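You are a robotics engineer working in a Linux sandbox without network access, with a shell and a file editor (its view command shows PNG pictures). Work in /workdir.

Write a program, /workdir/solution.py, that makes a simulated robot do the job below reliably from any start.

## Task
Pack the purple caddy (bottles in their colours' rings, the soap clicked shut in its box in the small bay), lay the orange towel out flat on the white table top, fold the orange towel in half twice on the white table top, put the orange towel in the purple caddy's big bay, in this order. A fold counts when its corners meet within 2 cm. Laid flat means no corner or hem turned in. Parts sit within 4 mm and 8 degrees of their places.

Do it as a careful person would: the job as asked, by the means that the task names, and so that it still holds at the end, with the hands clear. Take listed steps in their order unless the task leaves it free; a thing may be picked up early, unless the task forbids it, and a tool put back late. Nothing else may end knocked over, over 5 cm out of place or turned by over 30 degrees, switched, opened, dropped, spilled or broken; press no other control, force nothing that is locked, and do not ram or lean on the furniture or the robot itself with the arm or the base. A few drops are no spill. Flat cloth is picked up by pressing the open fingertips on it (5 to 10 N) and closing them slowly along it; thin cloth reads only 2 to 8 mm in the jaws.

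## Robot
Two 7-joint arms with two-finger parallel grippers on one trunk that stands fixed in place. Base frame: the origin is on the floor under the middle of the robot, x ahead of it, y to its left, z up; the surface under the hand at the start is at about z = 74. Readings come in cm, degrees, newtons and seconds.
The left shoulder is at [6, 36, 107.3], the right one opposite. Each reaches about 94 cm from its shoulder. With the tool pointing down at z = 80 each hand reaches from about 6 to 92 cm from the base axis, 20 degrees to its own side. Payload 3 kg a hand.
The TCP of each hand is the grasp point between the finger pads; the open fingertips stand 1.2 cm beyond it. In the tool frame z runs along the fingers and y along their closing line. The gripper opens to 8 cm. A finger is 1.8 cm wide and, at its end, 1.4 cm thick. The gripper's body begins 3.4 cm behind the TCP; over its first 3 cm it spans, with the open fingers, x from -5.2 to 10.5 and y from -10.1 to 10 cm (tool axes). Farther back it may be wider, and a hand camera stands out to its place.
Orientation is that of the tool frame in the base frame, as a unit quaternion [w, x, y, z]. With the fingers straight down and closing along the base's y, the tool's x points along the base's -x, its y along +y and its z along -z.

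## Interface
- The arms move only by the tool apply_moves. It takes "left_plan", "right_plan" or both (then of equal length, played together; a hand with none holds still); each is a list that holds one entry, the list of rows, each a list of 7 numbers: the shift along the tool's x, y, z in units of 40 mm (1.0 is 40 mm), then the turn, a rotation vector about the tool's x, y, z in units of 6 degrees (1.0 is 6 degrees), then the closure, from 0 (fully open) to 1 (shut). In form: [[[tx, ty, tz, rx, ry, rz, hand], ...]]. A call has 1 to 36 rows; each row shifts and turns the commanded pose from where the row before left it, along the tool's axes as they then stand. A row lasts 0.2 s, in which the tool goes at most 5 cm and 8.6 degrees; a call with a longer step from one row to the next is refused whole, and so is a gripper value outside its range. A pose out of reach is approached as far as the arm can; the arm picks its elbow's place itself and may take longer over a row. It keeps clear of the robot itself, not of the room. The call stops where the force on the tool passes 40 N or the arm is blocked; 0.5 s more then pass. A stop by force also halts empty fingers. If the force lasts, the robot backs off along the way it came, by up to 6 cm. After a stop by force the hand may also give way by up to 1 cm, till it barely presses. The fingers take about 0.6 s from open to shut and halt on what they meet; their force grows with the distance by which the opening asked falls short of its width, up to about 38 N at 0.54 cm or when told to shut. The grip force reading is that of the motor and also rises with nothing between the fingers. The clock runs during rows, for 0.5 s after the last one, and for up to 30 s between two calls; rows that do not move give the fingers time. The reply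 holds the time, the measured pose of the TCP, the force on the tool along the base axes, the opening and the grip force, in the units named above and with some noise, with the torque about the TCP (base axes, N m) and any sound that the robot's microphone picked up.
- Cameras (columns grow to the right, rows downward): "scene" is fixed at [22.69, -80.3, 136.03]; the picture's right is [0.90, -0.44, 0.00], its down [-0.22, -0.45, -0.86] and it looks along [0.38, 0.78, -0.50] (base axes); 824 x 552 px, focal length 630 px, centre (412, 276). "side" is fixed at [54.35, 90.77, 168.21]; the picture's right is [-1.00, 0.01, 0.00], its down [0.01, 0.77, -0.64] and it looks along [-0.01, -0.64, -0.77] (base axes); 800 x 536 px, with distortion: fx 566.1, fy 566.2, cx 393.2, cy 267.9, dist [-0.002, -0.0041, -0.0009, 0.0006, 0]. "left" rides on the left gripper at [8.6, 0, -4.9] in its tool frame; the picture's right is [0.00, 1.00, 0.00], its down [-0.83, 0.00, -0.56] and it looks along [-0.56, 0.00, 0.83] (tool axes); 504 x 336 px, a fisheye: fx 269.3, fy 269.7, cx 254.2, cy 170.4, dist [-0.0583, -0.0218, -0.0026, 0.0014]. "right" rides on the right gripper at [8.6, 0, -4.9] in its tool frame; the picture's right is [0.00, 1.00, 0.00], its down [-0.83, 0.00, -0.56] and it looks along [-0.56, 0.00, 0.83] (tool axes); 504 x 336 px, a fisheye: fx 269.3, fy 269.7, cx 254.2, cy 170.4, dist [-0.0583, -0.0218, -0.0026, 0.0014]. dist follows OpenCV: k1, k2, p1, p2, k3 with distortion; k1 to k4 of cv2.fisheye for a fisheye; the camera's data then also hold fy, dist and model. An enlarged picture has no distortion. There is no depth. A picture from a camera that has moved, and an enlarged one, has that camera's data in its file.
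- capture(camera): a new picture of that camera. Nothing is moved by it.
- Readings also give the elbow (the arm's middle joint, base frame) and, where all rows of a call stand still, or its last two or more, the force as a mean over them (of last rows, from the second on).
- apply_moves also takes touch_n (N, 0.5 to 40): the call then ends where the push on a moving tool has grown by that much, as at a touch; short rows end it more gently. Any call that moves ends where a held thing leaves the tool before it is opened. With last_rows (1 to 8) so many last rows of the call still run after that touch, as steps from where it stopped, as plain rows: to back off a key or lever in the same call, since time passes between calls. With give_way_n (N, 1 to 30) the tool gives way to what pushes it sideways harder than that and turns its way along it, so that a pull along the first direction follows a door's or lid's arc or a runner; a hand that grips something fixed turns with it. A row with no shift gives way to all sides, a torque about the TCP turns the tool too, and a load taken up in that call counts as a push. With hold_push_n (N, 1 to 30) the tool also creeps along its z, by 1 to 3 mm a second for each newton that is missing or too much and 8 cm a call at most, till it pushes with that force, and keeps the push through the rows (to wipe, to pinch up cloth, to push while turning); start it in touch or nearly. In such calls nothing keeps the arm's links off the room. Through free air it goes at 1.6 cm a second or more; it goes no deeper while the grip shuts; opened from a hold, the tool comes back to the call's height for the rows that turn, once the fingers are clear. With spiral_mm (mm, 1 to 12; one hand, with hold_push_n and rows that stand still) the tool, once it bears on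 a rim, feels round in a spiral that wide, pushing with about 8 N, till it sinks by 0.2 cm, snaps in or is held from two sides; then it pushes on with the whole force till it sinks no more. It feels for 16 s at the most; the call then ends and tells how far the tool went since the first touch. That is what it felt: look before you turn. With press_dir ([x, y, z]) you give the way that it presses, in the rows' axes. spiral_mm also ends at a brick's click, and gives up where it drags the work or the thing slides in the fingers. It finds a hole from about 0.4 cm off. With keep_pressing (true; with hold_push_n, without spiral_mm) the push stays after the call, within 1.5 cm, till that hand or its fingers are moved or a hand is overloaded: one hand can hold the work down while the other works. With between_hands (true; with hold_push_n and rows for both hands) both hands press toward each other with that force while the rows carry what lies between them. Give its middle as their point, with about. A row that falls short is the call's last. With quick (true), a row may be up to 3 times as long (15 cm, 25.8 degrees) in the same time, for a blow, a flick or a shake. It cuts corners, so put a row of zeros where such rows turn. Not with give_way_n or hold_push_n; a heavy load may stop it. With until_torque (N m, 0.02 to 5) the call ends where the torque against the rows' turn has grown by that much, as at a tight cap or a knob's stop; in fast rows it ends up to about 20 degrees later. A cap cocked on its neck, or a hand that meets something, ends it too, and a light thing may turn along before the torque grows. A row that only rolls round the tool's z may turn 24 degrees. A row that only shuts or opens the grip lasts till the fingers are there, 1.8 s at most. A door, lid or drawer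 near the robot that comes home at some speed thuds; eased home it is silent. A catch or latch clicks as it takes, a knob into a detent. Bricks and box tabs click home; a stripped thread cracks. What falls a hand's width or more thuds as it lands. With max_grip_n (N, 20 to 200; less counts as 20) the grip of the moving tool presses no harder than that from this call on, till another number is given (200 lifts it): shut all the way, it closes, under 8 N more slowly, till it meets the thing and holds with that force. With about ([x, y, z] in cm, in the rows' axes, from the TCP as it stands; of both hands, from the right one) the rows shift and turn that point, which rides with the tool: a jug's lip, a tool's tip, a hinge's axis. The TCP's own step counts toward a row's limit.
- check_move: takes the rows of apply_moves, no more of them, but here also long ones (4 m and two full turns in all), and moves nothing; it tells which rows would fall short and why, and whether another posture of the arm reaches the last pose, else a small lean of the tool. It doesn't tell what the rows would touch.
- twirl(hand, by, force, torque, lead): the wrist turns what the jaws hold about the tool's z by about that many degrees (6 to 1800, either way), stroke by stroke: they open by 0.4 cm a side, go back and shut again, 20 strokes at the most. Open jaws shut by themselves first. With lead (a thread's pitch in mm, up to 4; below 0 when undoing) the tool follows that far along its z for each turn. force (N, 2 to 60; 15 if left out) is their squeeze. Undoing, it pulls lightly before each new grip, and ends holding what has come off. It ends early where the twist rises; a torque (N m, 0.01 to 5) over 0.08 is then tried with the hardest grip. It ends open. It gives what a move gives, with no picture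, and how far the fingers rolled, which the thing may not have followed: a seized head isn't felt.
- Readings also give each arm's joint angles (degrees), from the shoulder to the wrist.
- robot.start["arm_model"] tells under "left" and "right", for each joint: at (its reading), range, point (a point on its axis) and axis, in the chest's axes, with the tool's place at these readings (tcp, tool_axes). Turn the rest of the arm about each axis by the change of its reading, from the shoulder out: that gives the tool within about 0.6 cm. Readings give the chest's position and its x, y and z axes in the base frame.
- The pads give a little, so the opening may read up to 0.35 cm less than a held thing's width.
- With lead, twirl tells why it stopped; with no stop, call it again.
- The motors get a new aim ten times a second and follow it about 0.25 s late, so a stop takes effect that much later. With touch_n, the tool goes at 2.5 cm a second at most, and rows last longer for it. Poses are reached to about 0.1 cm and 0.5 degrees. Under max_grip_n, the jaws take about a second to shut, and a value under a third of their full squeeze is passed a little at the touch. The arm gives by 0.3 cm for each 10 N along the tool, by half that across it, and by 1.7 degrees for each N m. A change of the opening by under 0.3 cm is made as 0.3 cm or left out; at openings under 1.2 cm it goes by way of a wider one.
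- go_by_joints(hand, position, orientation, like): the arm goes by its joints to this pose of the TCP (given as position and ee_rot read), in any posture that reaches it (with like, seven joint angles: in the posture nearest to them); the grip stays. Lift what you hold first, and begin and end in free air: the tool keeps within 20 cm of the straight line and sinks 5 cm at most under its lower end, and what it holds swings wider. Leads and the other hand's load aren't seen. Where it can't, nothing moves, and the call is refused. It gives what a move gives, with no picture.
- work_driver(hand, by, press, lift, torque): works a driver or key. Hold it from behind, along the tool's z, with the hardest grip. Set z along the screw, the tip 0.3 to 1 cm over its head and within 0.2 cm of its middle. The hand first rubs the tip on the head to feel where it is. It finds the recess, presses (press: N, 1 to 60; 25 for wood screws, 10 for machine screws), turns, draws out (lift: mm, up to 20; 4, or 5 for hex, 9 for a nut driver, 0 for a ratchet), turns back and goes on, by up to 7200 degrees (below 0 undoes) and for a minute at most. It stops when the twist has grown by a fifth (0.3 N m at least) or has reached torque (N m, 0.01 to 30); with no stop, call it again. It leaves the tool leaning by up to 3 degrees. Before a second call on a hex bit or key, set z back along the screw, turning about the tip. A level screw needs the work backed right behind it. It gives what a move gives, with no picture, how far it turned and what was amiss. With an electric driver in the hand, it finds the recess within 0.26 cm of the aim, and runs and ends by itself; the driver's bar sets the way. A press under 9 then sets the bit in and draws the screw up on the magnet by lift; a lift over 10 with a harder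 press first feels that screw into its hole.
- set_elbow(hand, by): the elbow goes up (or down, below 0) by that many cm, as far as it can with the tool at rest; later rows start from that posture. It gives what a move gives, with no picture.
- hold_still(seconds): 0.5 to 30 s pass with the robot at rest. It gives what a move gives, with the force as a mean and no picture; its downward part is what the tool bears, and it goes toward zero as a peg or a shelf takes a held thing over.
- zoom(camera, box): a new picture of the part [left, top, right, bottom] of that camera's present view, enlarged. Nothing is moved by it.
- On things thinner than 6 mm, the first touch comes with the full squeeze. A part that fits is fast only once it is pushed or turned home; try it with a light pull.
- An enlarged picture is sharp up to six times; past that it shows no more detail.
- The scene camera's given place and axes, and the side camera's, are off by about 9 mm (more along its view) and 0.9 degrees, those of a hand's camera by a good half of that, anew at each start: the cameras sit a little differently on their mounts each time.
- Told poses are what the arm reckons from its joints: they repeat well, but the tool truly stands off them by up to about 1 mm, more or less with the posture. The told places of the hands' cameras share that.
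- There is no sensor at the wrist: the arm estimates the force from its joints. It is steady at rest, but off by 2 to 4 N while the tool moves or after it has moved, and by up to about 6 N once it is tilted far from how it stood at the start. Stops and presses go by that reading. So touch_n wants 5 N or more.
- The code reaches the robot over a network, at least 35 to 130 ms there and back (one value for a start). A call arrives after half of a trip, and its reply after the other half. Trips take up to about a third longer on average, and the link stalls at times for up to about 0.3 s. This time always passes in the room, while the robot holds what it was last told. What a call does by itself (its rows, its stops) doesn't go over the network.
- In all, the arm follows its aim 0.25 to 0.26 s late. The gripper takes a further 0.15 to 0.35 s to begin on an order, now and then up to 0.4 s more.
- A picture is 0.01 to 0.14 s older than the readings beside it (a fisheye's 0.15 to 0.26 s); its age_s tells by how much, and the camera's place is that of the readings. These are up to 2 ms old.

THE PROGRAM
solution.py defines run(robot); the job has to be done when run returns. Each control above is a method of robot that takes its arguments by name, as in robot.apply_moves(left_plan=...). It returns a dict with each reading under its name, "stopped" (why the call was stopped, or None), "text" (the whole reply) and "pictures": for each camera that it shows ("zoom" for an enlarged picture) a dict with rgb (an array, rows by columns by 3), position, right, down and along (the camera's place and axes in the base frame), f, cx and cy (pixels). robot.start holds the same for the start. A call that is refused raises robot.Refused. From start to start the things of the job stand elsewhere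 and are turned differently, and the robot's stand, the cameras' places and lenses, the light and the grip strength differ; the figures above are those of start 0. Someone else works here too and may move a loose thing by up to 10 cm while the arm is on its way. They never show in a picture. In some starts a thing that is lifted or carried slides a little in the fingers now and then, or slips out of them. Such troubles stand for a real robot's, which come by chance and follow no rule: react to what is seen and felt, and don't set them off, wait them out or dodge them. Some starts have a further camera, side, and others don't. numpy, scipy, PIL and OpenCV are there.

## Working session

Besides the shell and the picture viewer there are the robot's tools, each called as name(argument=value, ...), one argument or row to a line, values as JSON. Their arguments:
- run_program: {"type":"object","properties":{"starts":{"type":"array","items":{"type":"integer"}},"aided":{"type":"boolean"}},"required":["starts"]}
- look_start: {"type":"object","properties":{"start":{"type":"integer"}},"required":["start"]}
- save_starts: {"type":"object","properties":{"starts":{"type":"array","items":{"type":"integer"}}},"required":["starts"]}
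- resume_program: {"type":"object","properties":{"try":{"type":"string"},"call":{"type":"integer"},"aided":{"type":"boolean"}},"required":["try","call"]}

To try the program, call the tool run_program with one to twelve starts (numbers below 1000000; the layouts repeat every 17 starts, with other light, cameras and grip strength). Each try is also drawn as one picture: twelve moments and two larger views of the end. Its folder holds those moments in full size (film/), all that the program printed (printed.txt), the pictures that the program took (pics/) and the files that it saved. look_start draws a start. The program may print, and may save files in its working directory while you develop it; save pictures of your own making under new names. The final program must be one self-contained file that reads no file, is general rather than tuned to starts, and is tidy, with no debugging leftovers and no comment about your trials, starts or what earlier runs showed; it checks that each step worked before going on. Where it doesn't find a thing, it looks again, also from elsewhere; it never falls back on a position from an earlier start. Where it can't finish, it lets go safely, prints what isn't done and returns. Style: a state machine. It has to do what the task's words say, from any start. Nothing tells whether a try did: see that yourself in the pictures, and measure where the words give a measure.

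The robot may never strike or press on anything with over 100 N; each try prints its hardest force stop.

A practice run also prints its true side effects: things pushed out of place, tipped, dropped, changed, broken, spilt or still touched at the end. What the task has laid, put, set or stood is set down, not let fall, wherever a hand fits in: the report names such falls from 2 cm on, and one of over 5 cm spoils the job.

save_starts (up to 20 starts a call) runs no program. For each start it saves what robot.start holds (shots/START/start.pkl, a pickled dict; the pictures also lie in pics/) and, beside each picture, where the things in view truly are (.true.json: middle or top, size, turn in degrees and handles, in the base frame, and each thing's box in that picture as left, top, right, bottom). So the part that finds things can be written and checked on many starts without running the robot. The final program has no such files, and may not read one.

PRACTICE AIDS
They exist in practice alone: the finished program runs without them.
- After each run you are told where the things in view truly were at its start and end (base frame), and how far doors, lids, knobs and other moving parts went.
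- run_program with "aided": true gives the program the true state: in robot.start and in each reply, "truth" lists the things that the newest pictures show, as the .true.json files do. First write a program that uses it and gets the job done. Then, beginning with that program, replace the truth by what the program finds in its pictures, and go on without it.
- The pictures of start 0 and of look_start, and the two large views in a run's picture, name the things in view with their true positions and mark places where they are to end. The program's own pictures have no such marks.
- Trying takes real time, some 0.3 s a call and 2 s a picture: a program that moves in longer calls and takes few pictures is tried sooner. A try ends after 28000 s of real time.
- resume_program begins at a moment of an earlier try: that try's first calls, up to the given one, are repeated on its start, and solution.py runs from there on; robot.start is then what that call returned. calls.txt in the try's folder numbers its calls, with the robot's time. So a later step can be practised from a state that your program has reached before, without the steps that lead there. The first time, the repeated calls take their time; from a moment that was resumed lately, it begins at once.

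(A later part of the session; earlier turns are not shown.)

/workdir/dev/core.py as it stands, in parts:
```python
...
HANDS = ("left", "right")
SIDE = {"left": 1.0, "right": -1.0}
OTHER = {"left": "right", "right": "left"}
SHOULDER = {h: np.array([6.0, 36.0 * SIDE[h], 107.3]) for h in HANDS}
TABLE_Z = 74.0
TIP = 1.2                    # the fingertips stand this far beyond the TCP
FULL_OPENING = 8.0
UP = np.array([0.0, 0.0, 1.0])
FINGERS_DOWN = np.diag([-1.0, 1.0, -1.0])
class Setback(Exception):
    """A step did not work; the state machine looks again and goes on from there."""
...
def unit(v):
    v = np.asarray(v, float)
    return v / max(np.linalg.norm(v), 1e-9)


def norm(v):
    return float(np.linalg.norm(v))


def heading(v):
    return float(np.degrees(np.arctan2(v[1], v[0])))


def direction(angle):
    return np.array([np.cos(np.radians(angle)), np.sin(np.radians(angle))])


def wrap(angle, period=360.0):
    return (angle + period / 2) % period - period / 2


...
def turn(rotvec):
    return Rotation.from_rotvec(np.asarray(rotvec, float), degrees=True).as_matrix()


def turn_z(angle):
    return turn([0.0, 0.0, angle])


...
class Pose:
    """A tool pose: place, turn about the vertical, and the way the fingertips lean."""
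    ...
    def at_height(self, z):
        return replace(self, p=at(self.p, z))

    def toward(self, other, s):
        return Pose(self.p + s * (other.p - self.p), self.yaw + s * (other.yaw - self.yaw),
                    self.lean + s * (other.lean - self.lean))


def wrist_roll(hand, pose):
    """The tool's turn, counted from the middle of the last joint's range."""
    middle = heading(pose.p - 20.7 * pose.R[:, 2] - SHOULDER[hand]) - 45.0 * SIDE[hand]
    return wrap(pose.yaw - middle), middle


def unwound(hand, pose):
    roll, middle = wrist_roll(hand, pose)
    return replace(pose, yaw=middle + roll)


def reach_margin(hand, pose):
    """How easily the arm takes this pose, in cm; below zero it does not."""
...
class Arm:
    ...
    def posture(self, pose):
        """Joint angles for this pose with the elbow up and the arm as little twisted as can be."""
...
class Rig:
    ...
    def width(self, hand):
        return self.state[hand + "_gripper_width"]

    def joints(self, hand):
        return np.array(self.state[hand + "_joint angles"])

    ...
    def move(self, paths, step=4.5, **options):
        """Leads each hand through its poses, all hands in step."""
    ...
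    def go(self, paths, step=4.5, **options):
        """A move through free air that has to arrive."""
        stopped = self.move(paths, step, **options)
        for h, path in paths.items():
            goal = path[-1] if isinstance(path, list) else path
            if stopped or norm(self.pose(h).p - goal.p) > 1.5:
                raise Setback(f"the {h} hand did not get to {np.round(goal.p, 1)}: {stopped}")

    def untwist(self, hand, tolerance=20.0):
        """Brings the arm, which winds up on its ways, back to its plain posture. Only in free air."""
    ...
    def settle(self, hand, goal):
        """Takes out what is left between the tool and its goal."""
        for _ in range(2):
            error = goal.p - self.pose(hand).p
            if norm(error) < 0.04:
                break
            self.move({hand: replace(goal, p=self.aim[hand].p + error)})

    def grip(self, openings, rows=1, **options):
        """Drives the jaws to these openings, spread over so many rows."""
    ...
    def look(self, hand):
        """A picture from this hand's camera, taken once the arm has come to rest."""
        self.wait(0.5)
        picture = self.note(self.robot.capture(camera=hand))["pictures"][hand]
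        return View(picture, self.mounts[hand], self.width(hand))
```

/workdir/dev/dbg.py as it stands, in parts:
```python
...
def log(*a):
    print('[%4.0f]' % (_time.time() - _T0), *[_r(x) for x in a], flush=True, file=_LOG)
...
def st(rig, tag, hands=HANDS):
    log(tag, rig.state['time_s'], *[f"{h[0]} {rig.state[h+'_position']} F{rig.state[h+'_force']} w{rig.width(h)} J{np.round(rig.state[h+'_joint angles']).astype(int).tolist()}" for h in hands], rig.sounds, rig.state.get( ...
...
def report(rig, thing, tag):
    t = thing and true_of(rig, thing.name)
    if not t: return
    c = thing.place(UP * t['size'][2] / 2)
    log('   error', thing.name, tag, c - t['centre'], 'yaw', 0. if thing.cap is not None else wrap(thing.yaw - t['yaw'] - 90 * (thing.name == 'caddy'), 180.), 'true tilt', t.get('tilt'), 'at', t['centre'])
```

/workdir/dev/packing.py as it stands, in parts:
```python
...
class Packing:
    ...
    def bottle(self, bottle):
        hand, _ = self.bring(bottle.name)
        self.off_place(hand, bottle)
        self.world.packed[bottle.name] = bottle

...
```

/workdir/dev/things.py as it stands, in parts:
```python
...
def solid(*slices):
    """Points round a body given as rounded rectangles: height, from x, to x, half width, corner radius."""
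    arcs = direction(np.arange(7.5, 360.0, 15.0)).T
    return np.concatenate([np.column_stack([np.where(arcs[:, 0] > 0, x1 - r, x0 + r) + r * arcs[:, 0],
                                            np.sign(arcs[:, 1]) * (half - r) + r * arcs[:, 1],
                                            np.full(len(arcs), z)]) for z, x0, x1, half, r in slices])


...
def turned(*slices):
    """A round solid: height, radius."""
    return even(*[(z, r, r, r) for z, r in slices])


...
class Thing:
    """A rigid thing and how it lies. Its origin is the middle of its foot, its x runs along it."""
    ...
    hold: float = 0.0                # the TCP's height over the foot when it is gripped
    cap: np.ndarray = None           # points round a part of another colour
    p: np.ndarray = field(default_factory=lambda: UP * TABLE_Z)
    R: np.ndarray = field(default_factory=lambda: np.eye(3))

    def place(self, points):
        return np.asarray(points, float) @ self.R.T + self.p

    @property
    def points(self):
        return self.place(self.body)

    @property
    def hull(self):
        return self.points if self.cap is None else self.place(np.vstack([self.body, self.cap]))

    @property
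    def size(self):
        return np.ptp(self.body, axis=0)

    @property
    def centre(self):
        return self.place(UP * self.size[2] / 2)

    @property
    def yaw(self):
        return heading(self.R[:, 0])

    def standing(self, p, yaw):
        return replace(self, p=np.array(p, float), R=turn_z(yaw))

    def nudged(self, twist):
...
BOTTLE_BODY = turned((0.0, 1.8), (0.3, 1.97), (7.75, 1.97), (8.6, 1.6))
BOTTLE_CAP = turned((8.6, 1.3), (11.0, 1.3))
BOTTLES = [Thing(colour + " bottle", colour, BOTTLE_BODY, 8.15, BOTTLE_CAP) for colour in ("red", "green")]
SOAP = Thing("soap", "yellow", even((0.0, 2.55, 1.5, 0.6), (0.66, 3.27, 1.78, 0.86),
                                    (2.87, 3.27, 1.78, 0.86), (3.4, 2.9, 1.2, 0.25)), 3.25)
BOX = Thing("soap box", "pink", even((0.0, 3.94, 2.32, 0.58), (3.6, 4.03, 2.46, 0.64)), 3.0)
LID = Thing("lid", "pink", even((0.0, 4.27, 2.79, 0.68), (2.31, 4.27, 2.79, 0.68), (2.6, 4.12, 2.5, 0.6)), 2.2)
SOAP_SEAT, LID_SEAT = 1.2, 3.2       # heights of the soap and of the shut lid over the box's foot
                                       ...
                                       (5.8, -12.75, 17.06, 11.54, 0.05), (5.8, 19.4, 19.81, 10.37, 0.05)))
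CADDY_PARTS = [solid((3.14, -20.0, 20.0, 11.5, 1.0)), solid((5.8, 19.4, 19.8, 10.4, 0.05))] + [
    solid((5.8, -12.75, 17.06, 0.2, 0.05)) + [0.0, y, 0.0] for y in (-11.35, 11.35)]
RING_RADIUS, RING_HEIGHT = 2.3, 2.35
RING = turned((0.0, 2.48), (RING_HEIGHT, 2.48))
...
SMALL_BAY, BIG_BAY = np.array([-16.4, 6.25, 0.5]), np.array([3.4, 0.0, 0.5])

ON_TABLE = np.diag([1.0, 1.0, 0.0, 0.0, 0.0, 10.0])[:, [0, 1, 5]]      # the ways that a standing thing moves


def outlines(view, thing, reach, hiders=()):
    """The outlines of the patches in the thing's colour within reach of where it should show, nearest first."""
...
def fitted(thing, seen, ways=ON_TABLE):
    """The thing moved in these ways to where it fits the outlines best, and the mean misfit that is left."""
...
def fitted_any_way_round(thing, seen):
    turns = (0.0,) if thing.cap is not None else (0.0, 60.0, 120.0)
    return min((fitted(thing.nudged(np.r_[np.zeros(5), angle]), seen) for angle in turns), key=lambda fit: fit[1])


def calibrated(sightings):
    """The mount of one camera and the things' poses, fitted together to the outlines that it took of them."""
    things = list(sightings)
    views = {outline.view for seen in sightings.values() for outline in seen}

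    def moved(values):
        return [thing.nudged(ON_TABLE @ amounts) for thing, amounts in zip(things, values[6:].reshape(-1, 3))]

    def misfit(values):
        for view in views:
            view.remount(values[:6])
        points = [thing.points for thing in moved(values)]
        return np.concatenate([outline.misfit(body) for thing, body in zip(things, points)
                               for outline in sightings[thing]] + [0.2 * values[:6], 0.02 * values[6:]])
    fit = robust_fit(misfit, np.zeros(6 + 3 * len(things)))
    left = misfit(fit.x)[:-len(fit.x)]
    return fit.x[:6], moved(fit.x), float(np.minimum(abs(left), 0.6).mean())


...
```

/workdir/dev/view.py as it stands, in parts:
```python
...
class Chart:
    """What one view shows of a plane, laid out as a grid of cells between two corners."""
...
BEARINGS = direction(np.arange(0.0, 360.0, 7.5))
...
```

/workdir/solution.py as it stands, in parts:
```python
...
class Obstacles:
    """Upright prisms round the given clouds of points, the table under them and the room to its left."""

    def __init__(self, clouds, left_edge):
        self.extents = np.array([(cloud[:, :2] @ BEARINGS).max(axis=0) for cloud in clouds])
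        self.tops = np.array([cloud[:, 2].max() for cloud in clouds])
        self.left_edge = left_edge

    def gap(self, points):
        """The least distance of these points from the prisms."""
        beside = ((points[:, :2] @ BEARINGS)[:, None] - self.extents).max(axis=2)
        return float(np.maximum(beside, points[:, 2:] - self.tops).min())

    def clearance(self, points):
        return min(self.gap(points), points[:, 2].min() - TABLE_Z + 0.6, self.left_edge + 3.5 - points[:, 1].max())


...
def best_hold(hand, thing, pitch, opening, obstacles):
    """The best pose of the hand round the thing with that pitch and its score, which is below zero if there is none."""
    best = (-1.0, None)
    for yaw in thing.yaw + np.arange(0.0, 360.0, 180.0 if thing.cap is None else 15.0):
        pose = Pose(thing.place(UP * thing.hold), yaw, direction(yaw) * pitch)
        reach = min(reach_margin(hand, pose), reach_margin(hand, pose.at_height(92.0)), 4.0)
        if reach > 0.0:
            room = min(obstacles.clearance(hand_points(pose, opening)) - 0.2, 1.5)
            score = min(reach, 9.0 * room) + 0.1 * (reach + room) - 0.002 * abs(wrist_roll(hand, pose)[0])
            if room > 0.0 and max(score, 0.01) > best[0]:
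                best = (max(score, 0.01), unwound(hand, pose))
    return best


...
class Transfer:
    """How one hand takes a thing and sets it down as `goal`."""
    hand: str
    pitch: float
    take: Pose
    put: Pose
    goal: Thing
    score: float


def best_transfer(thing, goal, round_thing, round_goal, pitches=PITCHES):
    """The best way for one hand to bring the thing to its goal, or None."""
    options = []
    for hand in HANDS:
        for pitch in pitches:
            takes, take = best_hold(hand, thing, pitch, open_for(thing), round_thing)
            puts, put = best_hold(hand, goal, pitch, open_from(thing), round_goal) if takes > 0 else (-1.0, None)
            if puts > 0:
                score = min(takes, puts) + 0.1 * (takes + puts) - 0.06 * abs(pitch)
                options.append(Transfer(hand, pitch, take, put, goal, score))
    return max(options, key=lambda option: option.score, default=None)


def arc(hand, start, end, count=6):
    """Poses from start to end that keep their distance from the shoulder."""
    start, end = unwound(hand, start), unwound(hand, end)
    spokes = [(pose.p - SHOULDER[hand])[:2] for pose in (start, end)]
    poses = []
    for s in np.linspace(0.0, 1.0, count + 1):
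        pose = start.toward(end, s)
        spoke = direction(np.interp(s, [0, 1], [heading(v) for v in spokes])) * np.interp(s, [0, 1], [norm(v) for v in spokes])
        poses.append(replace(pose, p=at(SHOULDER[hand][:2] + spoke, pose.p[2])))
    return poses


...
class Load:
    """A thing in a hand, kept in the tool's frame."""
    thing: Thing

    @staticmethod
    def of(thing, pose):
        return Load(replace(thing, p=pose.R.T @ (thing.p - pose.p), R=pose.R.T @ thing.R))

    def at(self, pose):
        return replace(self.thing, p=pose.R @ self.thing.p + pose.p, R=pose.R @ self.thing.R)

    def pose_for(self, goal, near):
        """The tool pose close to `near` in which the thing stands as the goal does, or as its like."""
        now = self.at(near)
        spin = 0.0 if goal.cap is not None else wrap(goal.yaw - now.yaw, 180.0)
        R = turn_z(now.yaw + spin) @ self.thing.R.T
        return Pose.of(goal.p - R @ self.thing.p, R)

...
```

View /tmp/m.png

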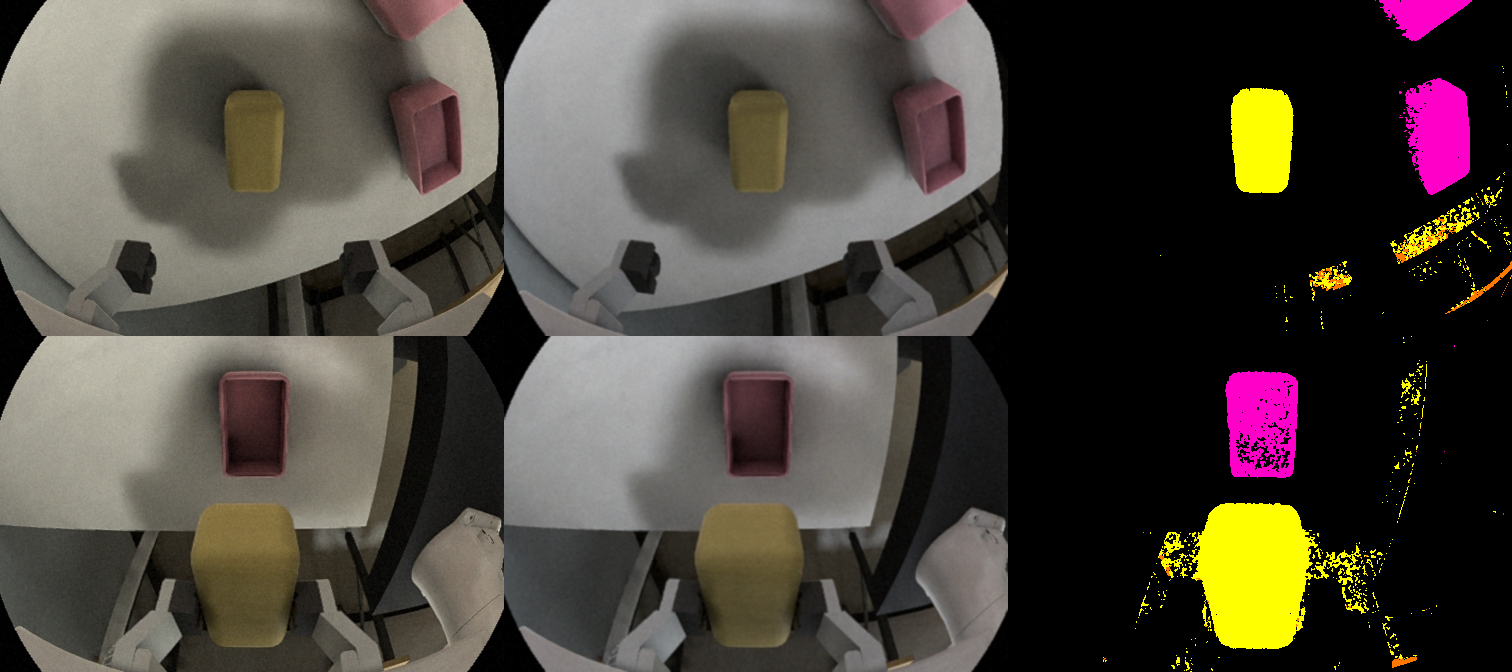

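```bash
cd /workdir && cp -r dev dev_v1 && python3 - <<'E'
import re
def sub(path, a, b, n=1):
    s=open(path).read(); assert a in s, (path, a); open(path,'w').write(s.replace(a,b) if n==0 else s.replace(a,b,n))
# ---- core
sub('dev/core.py','''    def toward(self, other, s):''','''    def spun(self, angle):
        return Pose(self.p, self.yaw + angle, turn_z(angle)[:2, :2] @ self.lean)

    def toward(self, other, s):''')
# ---- things
sub('dev/things.py','''    def standing(self, p, yaw):
        return replace(self, p=np.array(p, float), R=turn_z(yaw))
''','''    @property
    def upright(self):
        return self.R[2, 2] > 0.999

    def standing(self, p, yaw):
        return replace(self, p=np.array(p, float), R=turn_z(yaw))

    def lying(self, centre, yaw):
        """The thing on its side with its top toward that heading."""
        R = turn_z(yaw) @ turn([0.0, 90.0, 0.0])
        return replace(self, p=centre - R[:, 2] * self.size[2] / 2, R=R)
''')
sub('dev/things.py','''BOTTLE_CAP = turned((8.6, 1.3), (11.0, 1.3))
''','''BOTTLE_CAP = turned((8.6, 1.3), (11.0, 1.3))
BOTTLE_LABEL = 5.7           # a height at which the pale label covers the bottle
''')
sub('dev/things.py','''CADDY_PARTS = [solid((3.14, -20.0, 20.0, 11.5, 1.0)), solid((5.8, 19.4, 19.8, 10.4, 0.05))] + [''',
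'''CADDY_PARTS = [solid((3.14, -20.0, -12.75, 11.5, 1.0)), solid((0.5, -12.75, 20.0, 11.5, 1.0)),
               solid((5.8, 19.4, 19.8, 11.5, 0.05))] + [''')
sub('dev/things.py','''solid((5.8, -12.75, 17.06, 0.2, 0.05))''','''solid((5.8, -12.75, 19.8, 0.2, 0.05))''')
sub('dev/things.py','''ON_TABLE = np.diag([1.0, 1.0, 0.0, 0.0, 0.0, 10.0])[:, [0, 1, 5]]      # the ways that a standing thing moves
''','''ANY_WAY = np.diag([1.0, 1.0, 1.0, 10.0, 10.0, 10.0])
ON_TABLE = ANY_WAY[:, [0, 1, 5]]         # the ways that a standing thing moves
''')
sub('dev/things.py','''def calibrated(sightings):''','''def fitted_however_it_lies(make, centre, views, hiders):
    """The thing near that point in any pose that these views agree on, or None."""
    guesses = [make.standing(at(centre, TABLE_Z), yaw) for yaw in (0.0, 60.0, 120.0)]
    if make.cap is not None:
        guesses = [make.lying(at(centre, TABLE_Z + 2.0), yaw) for yaw in (0.0, 60.0, 120.0)] + guesses[:1]

    def refitted(thing, reach):
        seen = [outline for view in views for outline in outlines(view, thing, reach, hiders)[:1]]
        return fitted(thing, seen, ANY_WAY) if len(seen) > 1 else (thing, np.inf)
    thing, _ = min((refitted(guess, 7.0) for guess in guesses), key=lambda fit: fit[1])
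    if make.cap is not None:
        axis = thing.R[:, 2]
        labelled, plain = (np.mean([saturation_at(view, thing, height) for view in views])
                           for height in (BOTTLE_LABEL, thing.size[2] - BOTTLE_LABEL))
        axis = axis * np.sign(axis[2] if abs(axis[2]) > 0.8 else plain - labelled)
        R = turn_z(heading(axis)) @ turn([0.0, np.degrees(np.arccos(axis[2].clip(-1.0, 1.0))), 0.0])
        thing = replace(thing, p=thing.centre - axis * thing.size[2] / 2, R=R)
    thing, misfit = refitted(thing, 2.0)
    log('   free fit', thing.name, thing.centre, thing.R[:, 2], misfit)  # DBG
    if thing.R[2, 2] > 0.99 and abs(thing.p[2] - TABLE_Z) < 0.8:
        thing = thing.standing(at(thing.centre, TABLE_Z), thing.yaw)
    return thing if misfit < 0.13 else None


def saturation_at(view, bottle, height):
    """How strong the colour is on the side of the bottle that faces the camera."""
    axis, point = bottle.R[:, 2], bottle.place(UP * height)
    facing = unit(np.cross(axis, np.cross(view.p - point, axis)))
    chart = Chart.facing(view, point + facing * bottle.size[0] / 2, 0.6)
    return float(np.median(chart.saturation))


def calibrated(sightings):''')
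E
cat > dev/plan.py <<'E'


# ---------------------------------------------------------------- planning

def lattice(*axes):
    return np.stack(np.meshgrid(*axes, indexing="ij"), axis=-1).reshape(-1, len(axes))


HAND_BODY = np.vstack([lattice([-3.4, 0.0, 3.4], np.linspace(-10.3, 10.3, 13), [-3.4]),
                       lattice(np.linspace(-5.4, 10.7, 10), [-2.0, 0.0, 2.0], [-3.4]),
                       lattice([-5.5, 0.0, 5.5], [-5.5, 0.0, 5.5], [-9.0, -15.0, -21.0, -27.0])])


def hand_points(pose, opening):
    """Points over the hand and the wrist."""
    fingers = [lattice([-0.9, 0.9], [side * (opening / 2 + y) for side in (-1, 1) for y in (0.0, thick)], [z])
               for z, thick in ((TIP, 1.4), (-1.0, 2.0), (-3.0, 3.0))]
    return np.vstack([HAND_BODY] + fingers) @ pose.R.T + pose.p


class Obstacles:
    """Upright prisms round the given clouds of points, the table under them and the room to its left."""

    def __init__(self, clouds, left_edge):
        self.extents = np.array([(cloud[:, :2] @ BEARINGS).max(axis=0) for cloud in clouds])
        self.tops = np.array([cloud[:, 2].max() for cloud in clouds])
        self.left_edge = left_edge

    def beside(self, points):
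        """How far each point is from each prism, as seen from above."""
        return ((points[:, :2] @ BEARINGS)[:, None] - self.extents).max(axis=2)

    def ground(self, points, radius):
        """The greatest height of anything within that radius of each point."""
        return np.where(self.beside(points) < radius, self.tops, TABLE_Z).max(axis=1)

    def clearance(self, points):
        gap = np.maximum(self.beside(points), points[:, 2:] - self.tops).min()
        return min(gap, points[:, 2].min() - TABLE_Z + 0.6, self.left_edge + 3.5 - points[:, 1].max())


PITCHES = (0.0, -10.0, 10.0, -20.0, 20.0, -30.0, 30.0, -40.0)
RIGHTING_PITCHES = (0.0, -20.0, 20.0, -40.0, -70.0, -80.0)


def open_for(thing):
    return min(FULL_OPENING, thing.size[1] + 1.7)


def open_from(thing):
    return min(FULL_OPENING, thing.size[1] + 1.1)


def holds(hand, thing, pitch):
    """The poses of the tool round the thing that have this pitch against its axis."""
    point = thing.place(UP * (thing.hold if abs(pitch) < 45.0 else 6.0))
    for spin in np.arange(0.0, 360.0, 180.0 if thing.cap is None else 15.0):
        R = thing.R @ turn_z(spin) @ turn([0.0, -pitch, 0.0]) @ FINGERS_DOWN
        inward = unit(R[:2, 2]) @ unit((SHOULDER[hand] - point)[:2])
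        if abs(R[2, 1]) < 0.55 and R[2, 2] < (-0.1 if inward > 0.6 else -0.7):
            yield unwound(hand, Pose.of(point, R))


def best_hold(hand, thing, pitch, opening, obstacles):
    """The best pose of the hand round the thing with that pitch and its score, which is below zero if there is none."""
    best = (-1.0, None)
    for pose in holds(hand, thing, pitch):
        reach = min(reach_margin(hand, pose), reach_margin(hand, pose.at_height(92.0)), 4.0)
        if reach > 0.0:
            room = min(obstacles.clearance(hand_points(pose, opening)) - 0.2, 1.5)
            score = min(reach, 9.0 * room) + 0.1 * (reach + room)
            score = max(score - 0.002 * abs(wrist_roll(hand, pose)[0]) - 5.0 * abs(pose.R[2, 1]), 0.01)
            if room > 0.0 and score > best[0]:
                best = (score, pose)
    return best


@dataclass(frozen=True)
class Transfer:
    """How one hand takes a thing and sets it down as `goal`."""
    hand: str
    take: Pose
    put: Pose
    goal: Thing
    score: float


def best_transfer(thing, goal, round_thing, round_goal, pitches=PITCHES):
    """The best way for one hand to bring the thing to its goal, or None."""
    options = []
    for hand in HANDS:
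        for pitch in pitches:
            takes, take = best_hold(hand, thing, pitch, open_for(thing), round_thing)
            puts, put = best_hold(hand, goal, pitch, open_from(thing), round_goal) if takes > 0 else (-1.0, None)
            if puts > 0:
                score = min(takes, puts) + 0.1 * (takes + puts) - 0.06 * min(norm(take.lean), norm(put.lean))
                options.append(Transfer(hand, take, put, goal, score))
    return max(options, key=lambda option: option.score, default=None)


def arc(hand, start, end, count=6):
    """Poses from start to end that keep their distance from the shoulder."""
    start, end = unwound(hand, start), unwound(hand, end)
    spokes = [(pose.p - SHOULDER[hand])[:2] for pose in (start, end)]
    poses = []
    for s in np.linspace(0.0, 1.0, count + 1):
        pose = start.toward(end, s)
        spoke = direction(np.interp(s, [0, 1], [heading(v) for v in spokes])) * np.interp(s, [0, 1], [norm(v) for v in spokes])
        poses.append(replace(pose, p=at(SHOULDER[hand][:2] + spoke, pose.p[2])))
    return poses


def cheapest_way(places, tolls, start, end):
    """The smoothed way over a grid of places from start to end on which length and tolls come to the least."""
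    steps = np.hypot(*np.mgrid[-1:2, -1:2])
    first, last = (np.unravel_index(np.linalg.norm(places - xy, axis=2).argmin(), tolls.shape) for xy in (start, end))
    left = np.full(tolls.shape, 1e6)
    for _ in range(2 * sum(tolls.shape)):
        left[last] = 0.0
        left = np.minimum(left, ndimage.grey_erosion(left, structure=-steps, mode="nearest") + tolls)
    left, cells = np.pad(left, 1, constant_values=1e6), [first]
    while cells[-1] != last:
        i, j = cells[-1]
        ahead = np.where(steps > 0, left[i:i + 3, j:j + 3] + steps, np.inf)
        cells.append(tuple(np.add((i - 1, j - 1), np.unravel_index(ahead.argmin(), (3, 3)))))
    way = np.array([start] + [places[cell] for cell in cells[1:-1]] + [end])
    way[1:-1] = ndimage.gaussian_filter1d(way, 1.0, axis=0, mode="nearest")[1:-1]
    return way


@dataclass(frozen=True)
class Load:
    """A thing in a hand, kept in the tool's frame."""
    thing: Thing

    @staticmethod
    def of(thing, pose):
        return Load(replace(thing, p=pose.R.T @ (thing.p - pose.p), R=pose.R.T @ thing.R))

    def at(self, pose):
        return replace(self.thing, p=pose.R @ self.thing.p + pose.p, R=pose.R @ self.thing.R)

    def pose_for(self, goal, near):
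        """The tool pose close to `near` in which the thing lies as the goal does, or as its like."""
        spin = heading(goal.R.T @ self.at(near).R[:, 0])
        R = goal.R @ turn_z(spin if goal.cap is not None else 180.0 * round(spin / 180.0)) @ self.thing.R.T
        return Pose.of(goal.p - R @ self.thing.p, R)
E
cat > dev/world.py <<'E'


# --------------------------------------------------------------- the table

class World:
    """Where the table and the things on it were last seen."""

    def __init__(self):
        self.low, self.high = np.array([15.0, -90.0]), np.array([115.0, 90.0])
        self.caddy = None
        self.rings = {}               # colour: place in the caddy
        self.loose = {}               # name: thing that is not in its place yet
        self.packed = {}              # name: thing that is in the caddy
        self.towel = []               # clouds of points round the towel

    def goal(self, thing):
        """The thing as it is to stand in the end."""
        if thing.cap is not None:
            return thing.standing(self.caddy.place(self.rings[thing.colour]), 0.0)
        if thing.name == BOX.name:
            return thing.standing(self.caddy.place(SMALL_BAY), self.caddy.yaw + 90.0)
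        box = self.loose[BOX.name]
        return thing.standing(box.place(UP * (SOAP_SEAT if thing.name == SOAP.name else LID_SEAT)), box.yaw)

    def things(self, *but):
        every = list(self.loose.values()) + [self.goal(thing) for thing in self.packed.values()]
        return [thing for thing in every if thing.name not in but]

    def lookalikes(self, thing):
        """What else has this thing's colour."""
        rings = [Thing("ring", colour, RING, p=self.caddy.place(place)) for colour, place in self.rings.items()]
        return [other for other in self.things(thing.name) + rings if other.colour == thing.colour]

    def obstacles(self, *but):
        clouds = [self.caddy.place(part) for part in CADDY_PARTS]
        for thing in self.things(*but):
            clouds += [thing.points] if thing.cap is None else [thing.points, thing.place(thing.cap)]
        return Obstacles(clouds + self.towel, self.high[1])

    def grid(self, cell):
        """Places all over the table, and how far each is from its edge."""
        x, y = (np.arange(low + cell, high - cell, cell) for low, high in zip(self.low, self.high))
        places = lattice(x, y).reshape(len(x), len(y), 2)
        return places, np.minimum(places - self.low, self.high - places).min(axis=2)

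    def free_spots(self, thing, near):
        """Places on the table with room round them, those close to `near` first."""
        places, inside = self.grid(3.0)
        spots = places[inside > 7.0]
        gaps = self.obstacles(thing.name).beside(spots).min(axis=1).clip(max=10.0)
        cost = np.linalg.norm(spots - near[:2], axis=1) - 3.0 * gaps
        return [at(spots[k], TABLE_Z) for k in np.argsort(cost) if gaps[k] > thing.size[0] / 2 + 2.0]

    def low_way(self, hand, thing, start, end):
        """A way for a carried thing that keeps off the table's edge and goes round what it would have to pass over."""
        places, inside = self.grid(2.0)
        ground = self.obstacles().ground(places.reshape(-1, 2), thing.size[0] / 2 + 2.5).reshape(inside.shape)
        spokes = places - SHOULDER[hand][:2]
        radius, across = np.linalg.norm(spokes, axis=2), -SIDE[hand] * np.degrees(np.arctan2(spokes[..., 1], spokes[..., 0]))
        strain = np.maximum.reduce([radius - 74.0, 29.0 - radius, across - 64.0, 0.0 * radius])
        return cheapest_way(places, 0.8 * (ground - TABLE_Z) + 0.3 * (8.0 - inside).clip(0.0) + 3.0 * strain, start, end)

    def transfer(self, thing, goal):
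        """The next step toward the goal: all the way, or to a stop from where a hand can go on. None if there is none."""
        if not thing.upright:
            return self.righting(thing)
        into_box = thing.name in (SOAP.name, LID.name)
        round_thing, round_goal = self.obstacles(thing.name), self.obstacles(thing.name, BOX.name * into_box)
        direct = best_transfer(thing, goal, round_thing, round_goal, PITCHES[:5])
        if direct is not None and direct.score > 0.5:
            return direct
        options = [] if direct is None else [(direct.score + 1.0, direct)]
        for spot in self.free_spots(thing, HANDY)[:24:2]:
            for yaw in (0.0,) if thing.cap is not None else (0.0, 90.0, 45.0, 135.0):
                stop = thing.standing(spot, yaw)
                second = best_transfer(stop, goal, round_thing, round_goal, PITCHES[:3])
                first = second and best_transfer(thing, stop, round_thing, round_thing)
                if first and norm(spot - thing.p) + abs(wrap(yaw - thing.yaw, 180.0)) * (thing.cap is None) > 5.0:
                    options.append((min(first.score, second.score) + 0.1 * (first.score + second.score), first))
            if options and max(score for score, _ in options) > 3.0:
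                break
        return max(options, key=lambda option: option[0])[1] if options else None

    def righting(self, thing):
        """The step that stands a fallen thing up, or that first lays a bottle where there is room for that."""
        obstacles = self.obstacles(thing.name)
        spots = self.free_spots(thing, (thing.centre + 2.0 * HANDY) / 3.0)[:120:4]
        stops = [(thing.standing(spot, thing.yaw), RIGHTING_PITCHES) for spot in spots]
        if thing.cap is not None:
            stops += [(thing.lying(spot + UP * thing.size[0] / 2, yaw), (-90.0, 90.0))
                      for spot in spots[:6] for yaw in (180.0, 90.0, -90.0)]
        ways = (best_transfer(thing, stop, obstacles, obstacles, pitches) for stop, pitches in stops)
        return next((way for way in ways if way is not None and way.score > 0.5), None)

    def follow(self, view, name, reach, load=None):
        """Looks for a loose thing within reach of its last place and notes the new one; None if it is not seen."""
        thing = self.loose[name]
        hiders = self.lookalikes(thing) + ([load] if load else [])
        for span in sorted({2.0, reach}):
            for outline in outlines(view, thing, span, hiders)[:2]:
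                found, misfit = fitted(thing, [outline])
                if norm(found.p - thing.p) > 1.0 or misfit > 0.08:
                    found, misfit = min((found, misfit), fitted_any_way_round(found, [outline]), key=lambda fit: fit[1])
                log('   follow', name, 'whole', outline.whole, 'misfit', misfit, 'moved', found.p - thing.p)  # DBG
                if misfit < 0.17 and outline.whole > (0.3 if norm(found.p - thing.p) < 1.0 else 0.9):
                    self.loose[name] = found
                    return found
        return None
E
sed -i 's|^class World:|HANDY = np.array([48.0, 0.0, TABLE_Z])       # both hands reach this part of the table with ease\n\n\nclass World:|' dev/world.py
cat > dev/hands.py <<'E'


# --------------------------------------------------------------- the hands

GATE = {h: Pose(np.array([30.0, 48.0 * SIDE[h], 110.0]), 10.0 * SIDE[h]) for h in HANDS}
PARK = {h: Pose(np.array([18.0, 70.0 * SIDE[h], 110.0]), 30.0 * SIDE[h]) for h in HANDS}
FREE_Z = 93.0                 # an empty hand passes over everything at this height


class Hands:
    """Moves over the table, and taking and setting down rigid things."""

    def __init__(self, rig, world):
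        self.rig, self.world = rig, world
        self.loads = {}               # hand: the thing that it holds

    def over_table(self, pose):
        """The nearest pose in which the hand can turn without passing the table's left edge."""
        return replace(pose, p=np.minimum(pose.p, [np.inf, self.world.high[1] - 9.0, np.inf]))

    def route(self, hand, goal):
        """Up, round and down to the goal."""
        start = self.rig.aim[hand]
        across = arc(hand, self.over_table(start), self.over_table(goal), 8)
        return [pose.at_height(max(pose.p[2], FREE_Z)) for pose in [start] + across + [goal]] + [goal]

    def travel(self, hand, goal):
        rig = self.rig
        if self.parked(hand):
            rig.go({hand: GATE[hand]})
        if abs(rig.arms[hand].posture(rig.aim[hand]) - rig.joints(hand)).max() > 60.0:
            rig.go({hand: self.route(hand, self.home(hand))})
            rig.untwist(hand)
        rig.go({hand: self.route(hand, goal)})

    def home(self, hand):
        """A pose high over the table's near side in which the arm is at ease."""
        y = np.clip(self.rig.aim[hand].p[1], *sorted((SIDE[hand] * 5.0, SIDE[hand] * 45.0)))
        return Pose(np.array([45.0, min(y, self.world.high[1] - 18.0), 106.0]))

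    def parked(self, hand):
        return norm(self.rig.aim[hand].p - PARK[hand].p) < 10.0

    def park(self, hand):
        if not self.parked(hand):
            self.travel(hand, GATE[hand])
            self.rig.go({hand: PARK[hand]})

    def take_turn(self, hand):
        self.park(OTHER[hand])

    def take(self, name, plan_for):
        """Grips the thing; returns the transfer that it was taken for."""
        rig, world = self.rig, self.world
        for _ in range(4):
            thing = world.loose[name]
            plan = plan_for(thing)
            hand = plan.hand
            log('take', name, hand, 'score', plan.score, plan.take.p, plan.take.yaw, plan.take.lean, '->', plan.put.p, plan.put.yaw, plan.put.lean)  # DBG
            self.take_turn(hand)
            rig.opening[hand] = FULL_OPENING
            self.travel(hand, plan.take.at_height(max(thing.hull[:, 2].max() + 6.5, 86.0)))
            found = world.follow(rig.look(hand), name, 12.0)
            report(rig, found, 'before the grip')  # DBG
            if found is None:
                raise Setback(f"the {name} is not where it was")
            if norm(found.centre - thing.centre) < 1.0 and (thing.cap is not None or abs(wrap(found.yaw - thing.yaw, 180.0)) < 10.0):
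                break
        else:
            raise Setback(f"the {name} does not stay in its place")
        load = Load.of(thing, plan.take)
        pose = load.pose_for(found, plan.take)
        rig.opening[hand] = open_for(thing)
        rig.go({hand: pose.at_height(found.hull[:, 2].max() + TIP + 1.0)})
        if rig.move({hand: pose}, 0.5, touch_n=8.0):
            raise Setback(f"the fingers met something on their way round the {name}")
        rig.settle(hand, pose)
        rig.grip({hand: 0.0})
        st(rig, 'gripped', [hand])  # DBG
        self.loads[hand] = load
        del world.loose[name]
        self.check_grip(hand)
        return plan

    def check_grip(self, hand):
        thing = self.loads[hand].thing
        if not -0.45 < self.rig.width(hand) - thing.size[1] < 0.3:
            raise Setback(f"the jaws read {self.rig.width(hand):.1f} cm round the {thing.name}")

    def carry(self, hand, goal, margin=1.5, above=0.0):
        """Brings the load to hover over the goal. It is kept low, so that a fall does little harm."""
        rig, load = self.rig, self.loads[hand]
        start, goal = rig.aim[hand], unwound(hand, goal)
        way = self.world.low_way(hand, load.thing, self.over_table(start).p[:2], self.over_table(goal).p[:2])
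        spin = goal.yaw - start.yaw
        shares = np.linspace(0.0, 1.0, max(len(way), 2 + int(abs(spin) / 7.0)))
        way = np.array([np.interp(shares, np.linspace(0.0, 1.0, len(way)), column) for column in way.T]).T
        poses = [start] + [replace(start.spun(s * spin), p=at(xy, start.p[2])) for s, xy in zip(shares, way)] + [goal]
        poses = [start] + [a.toward(b, s) for a, b in zip(poses, poses[1:])
                           for s in np.linspace(0.0, 1.0, 2 + int(norm(b.p[:2] - a.p[:2]) / 3.0 + norm(b.lean - a.lean) / 8.0))[1:]]
        obstacles, heights = self.world.obstacles(), []
        for pose in poses:
            cloud = np.vstack([hand_points(pose, rig.width(hand)), load.at(pose).hull])
            heights.append(pose.p[2] + margin + (obstacles.ground(cloud, 1.5) - cloud[:, 2]).max())
        heights = ndimage.maximum_filter1d(heights, 3)
        heights[-1] += above
        log('   carry', len(poses), 'heights', heights[::3] - start.p[2])  # DBG
        rig.go({hand: [pose.at_height(z) for pose, z in zip(poses, heights)]}, 3.0)
        self.check_grip(hand)

    def lower(self, hand, pose, force=8.0):
        """Feels the load down on its place; returns by how much it stayed too high."""
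        rig = self.rig
        above = pose.at_height(rig.aim[hand].p[2])
        rig.go({hand: above}, 2.0)
        rig.settle(hand, above)
        rig.move({hand: rig.aim[hand].at_height(pose.p[2] - 0.4)}, 0.3, touch_n=force)
        st(rig, 'lowered', [hand])  # DBG
        self.check_grip(hand)
        return rig.pose(hand).p[2] - pose.p[2]

    def release(self, hand):
        """Opens the fingers and draws them up; returns the thing where it was left."""
        rig = self.rig
        thing = self.loads.pop(hand).at(rig.pose(hand))
        rig.grip({hand: max(open_from(thing), rig.width(hand) + 0.5)})
        rig.go({hand: rig.aim[hand].at_height(max(thing.hull[:, 2].max() + 6.5, 86.0))}, 3.0)
        rig.opening[hand] = FULL_OPENING
        return thing

    def let_go(self, hand):
        """Sets down what the hand may still hold, on a free spot, and leaves the hand open and clear."""
        rig, world = self.rig, self.world
        if hand not in self.loads:
            return
        load, pose = self.loads[hand], rig.aim[hand]
        if rig.width(hand) > 1.5:
            thing = load.at(pose)
            spot = world.free_spots(thing, thing.centre)[0]
            pose = pose.moved(at(spot - thing.centre, TABLE_Z - thing.hull[:, 2].min()))
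            self.carry(hand, pose, 1.5 if rig.width(hand) > thing.size[1] - 0.5 else 4.5)
            self.lower(hand, pose, 6.0)
        world.loose[load.thing.name] = self.release(hand)
E
```

```text
(no output)
```

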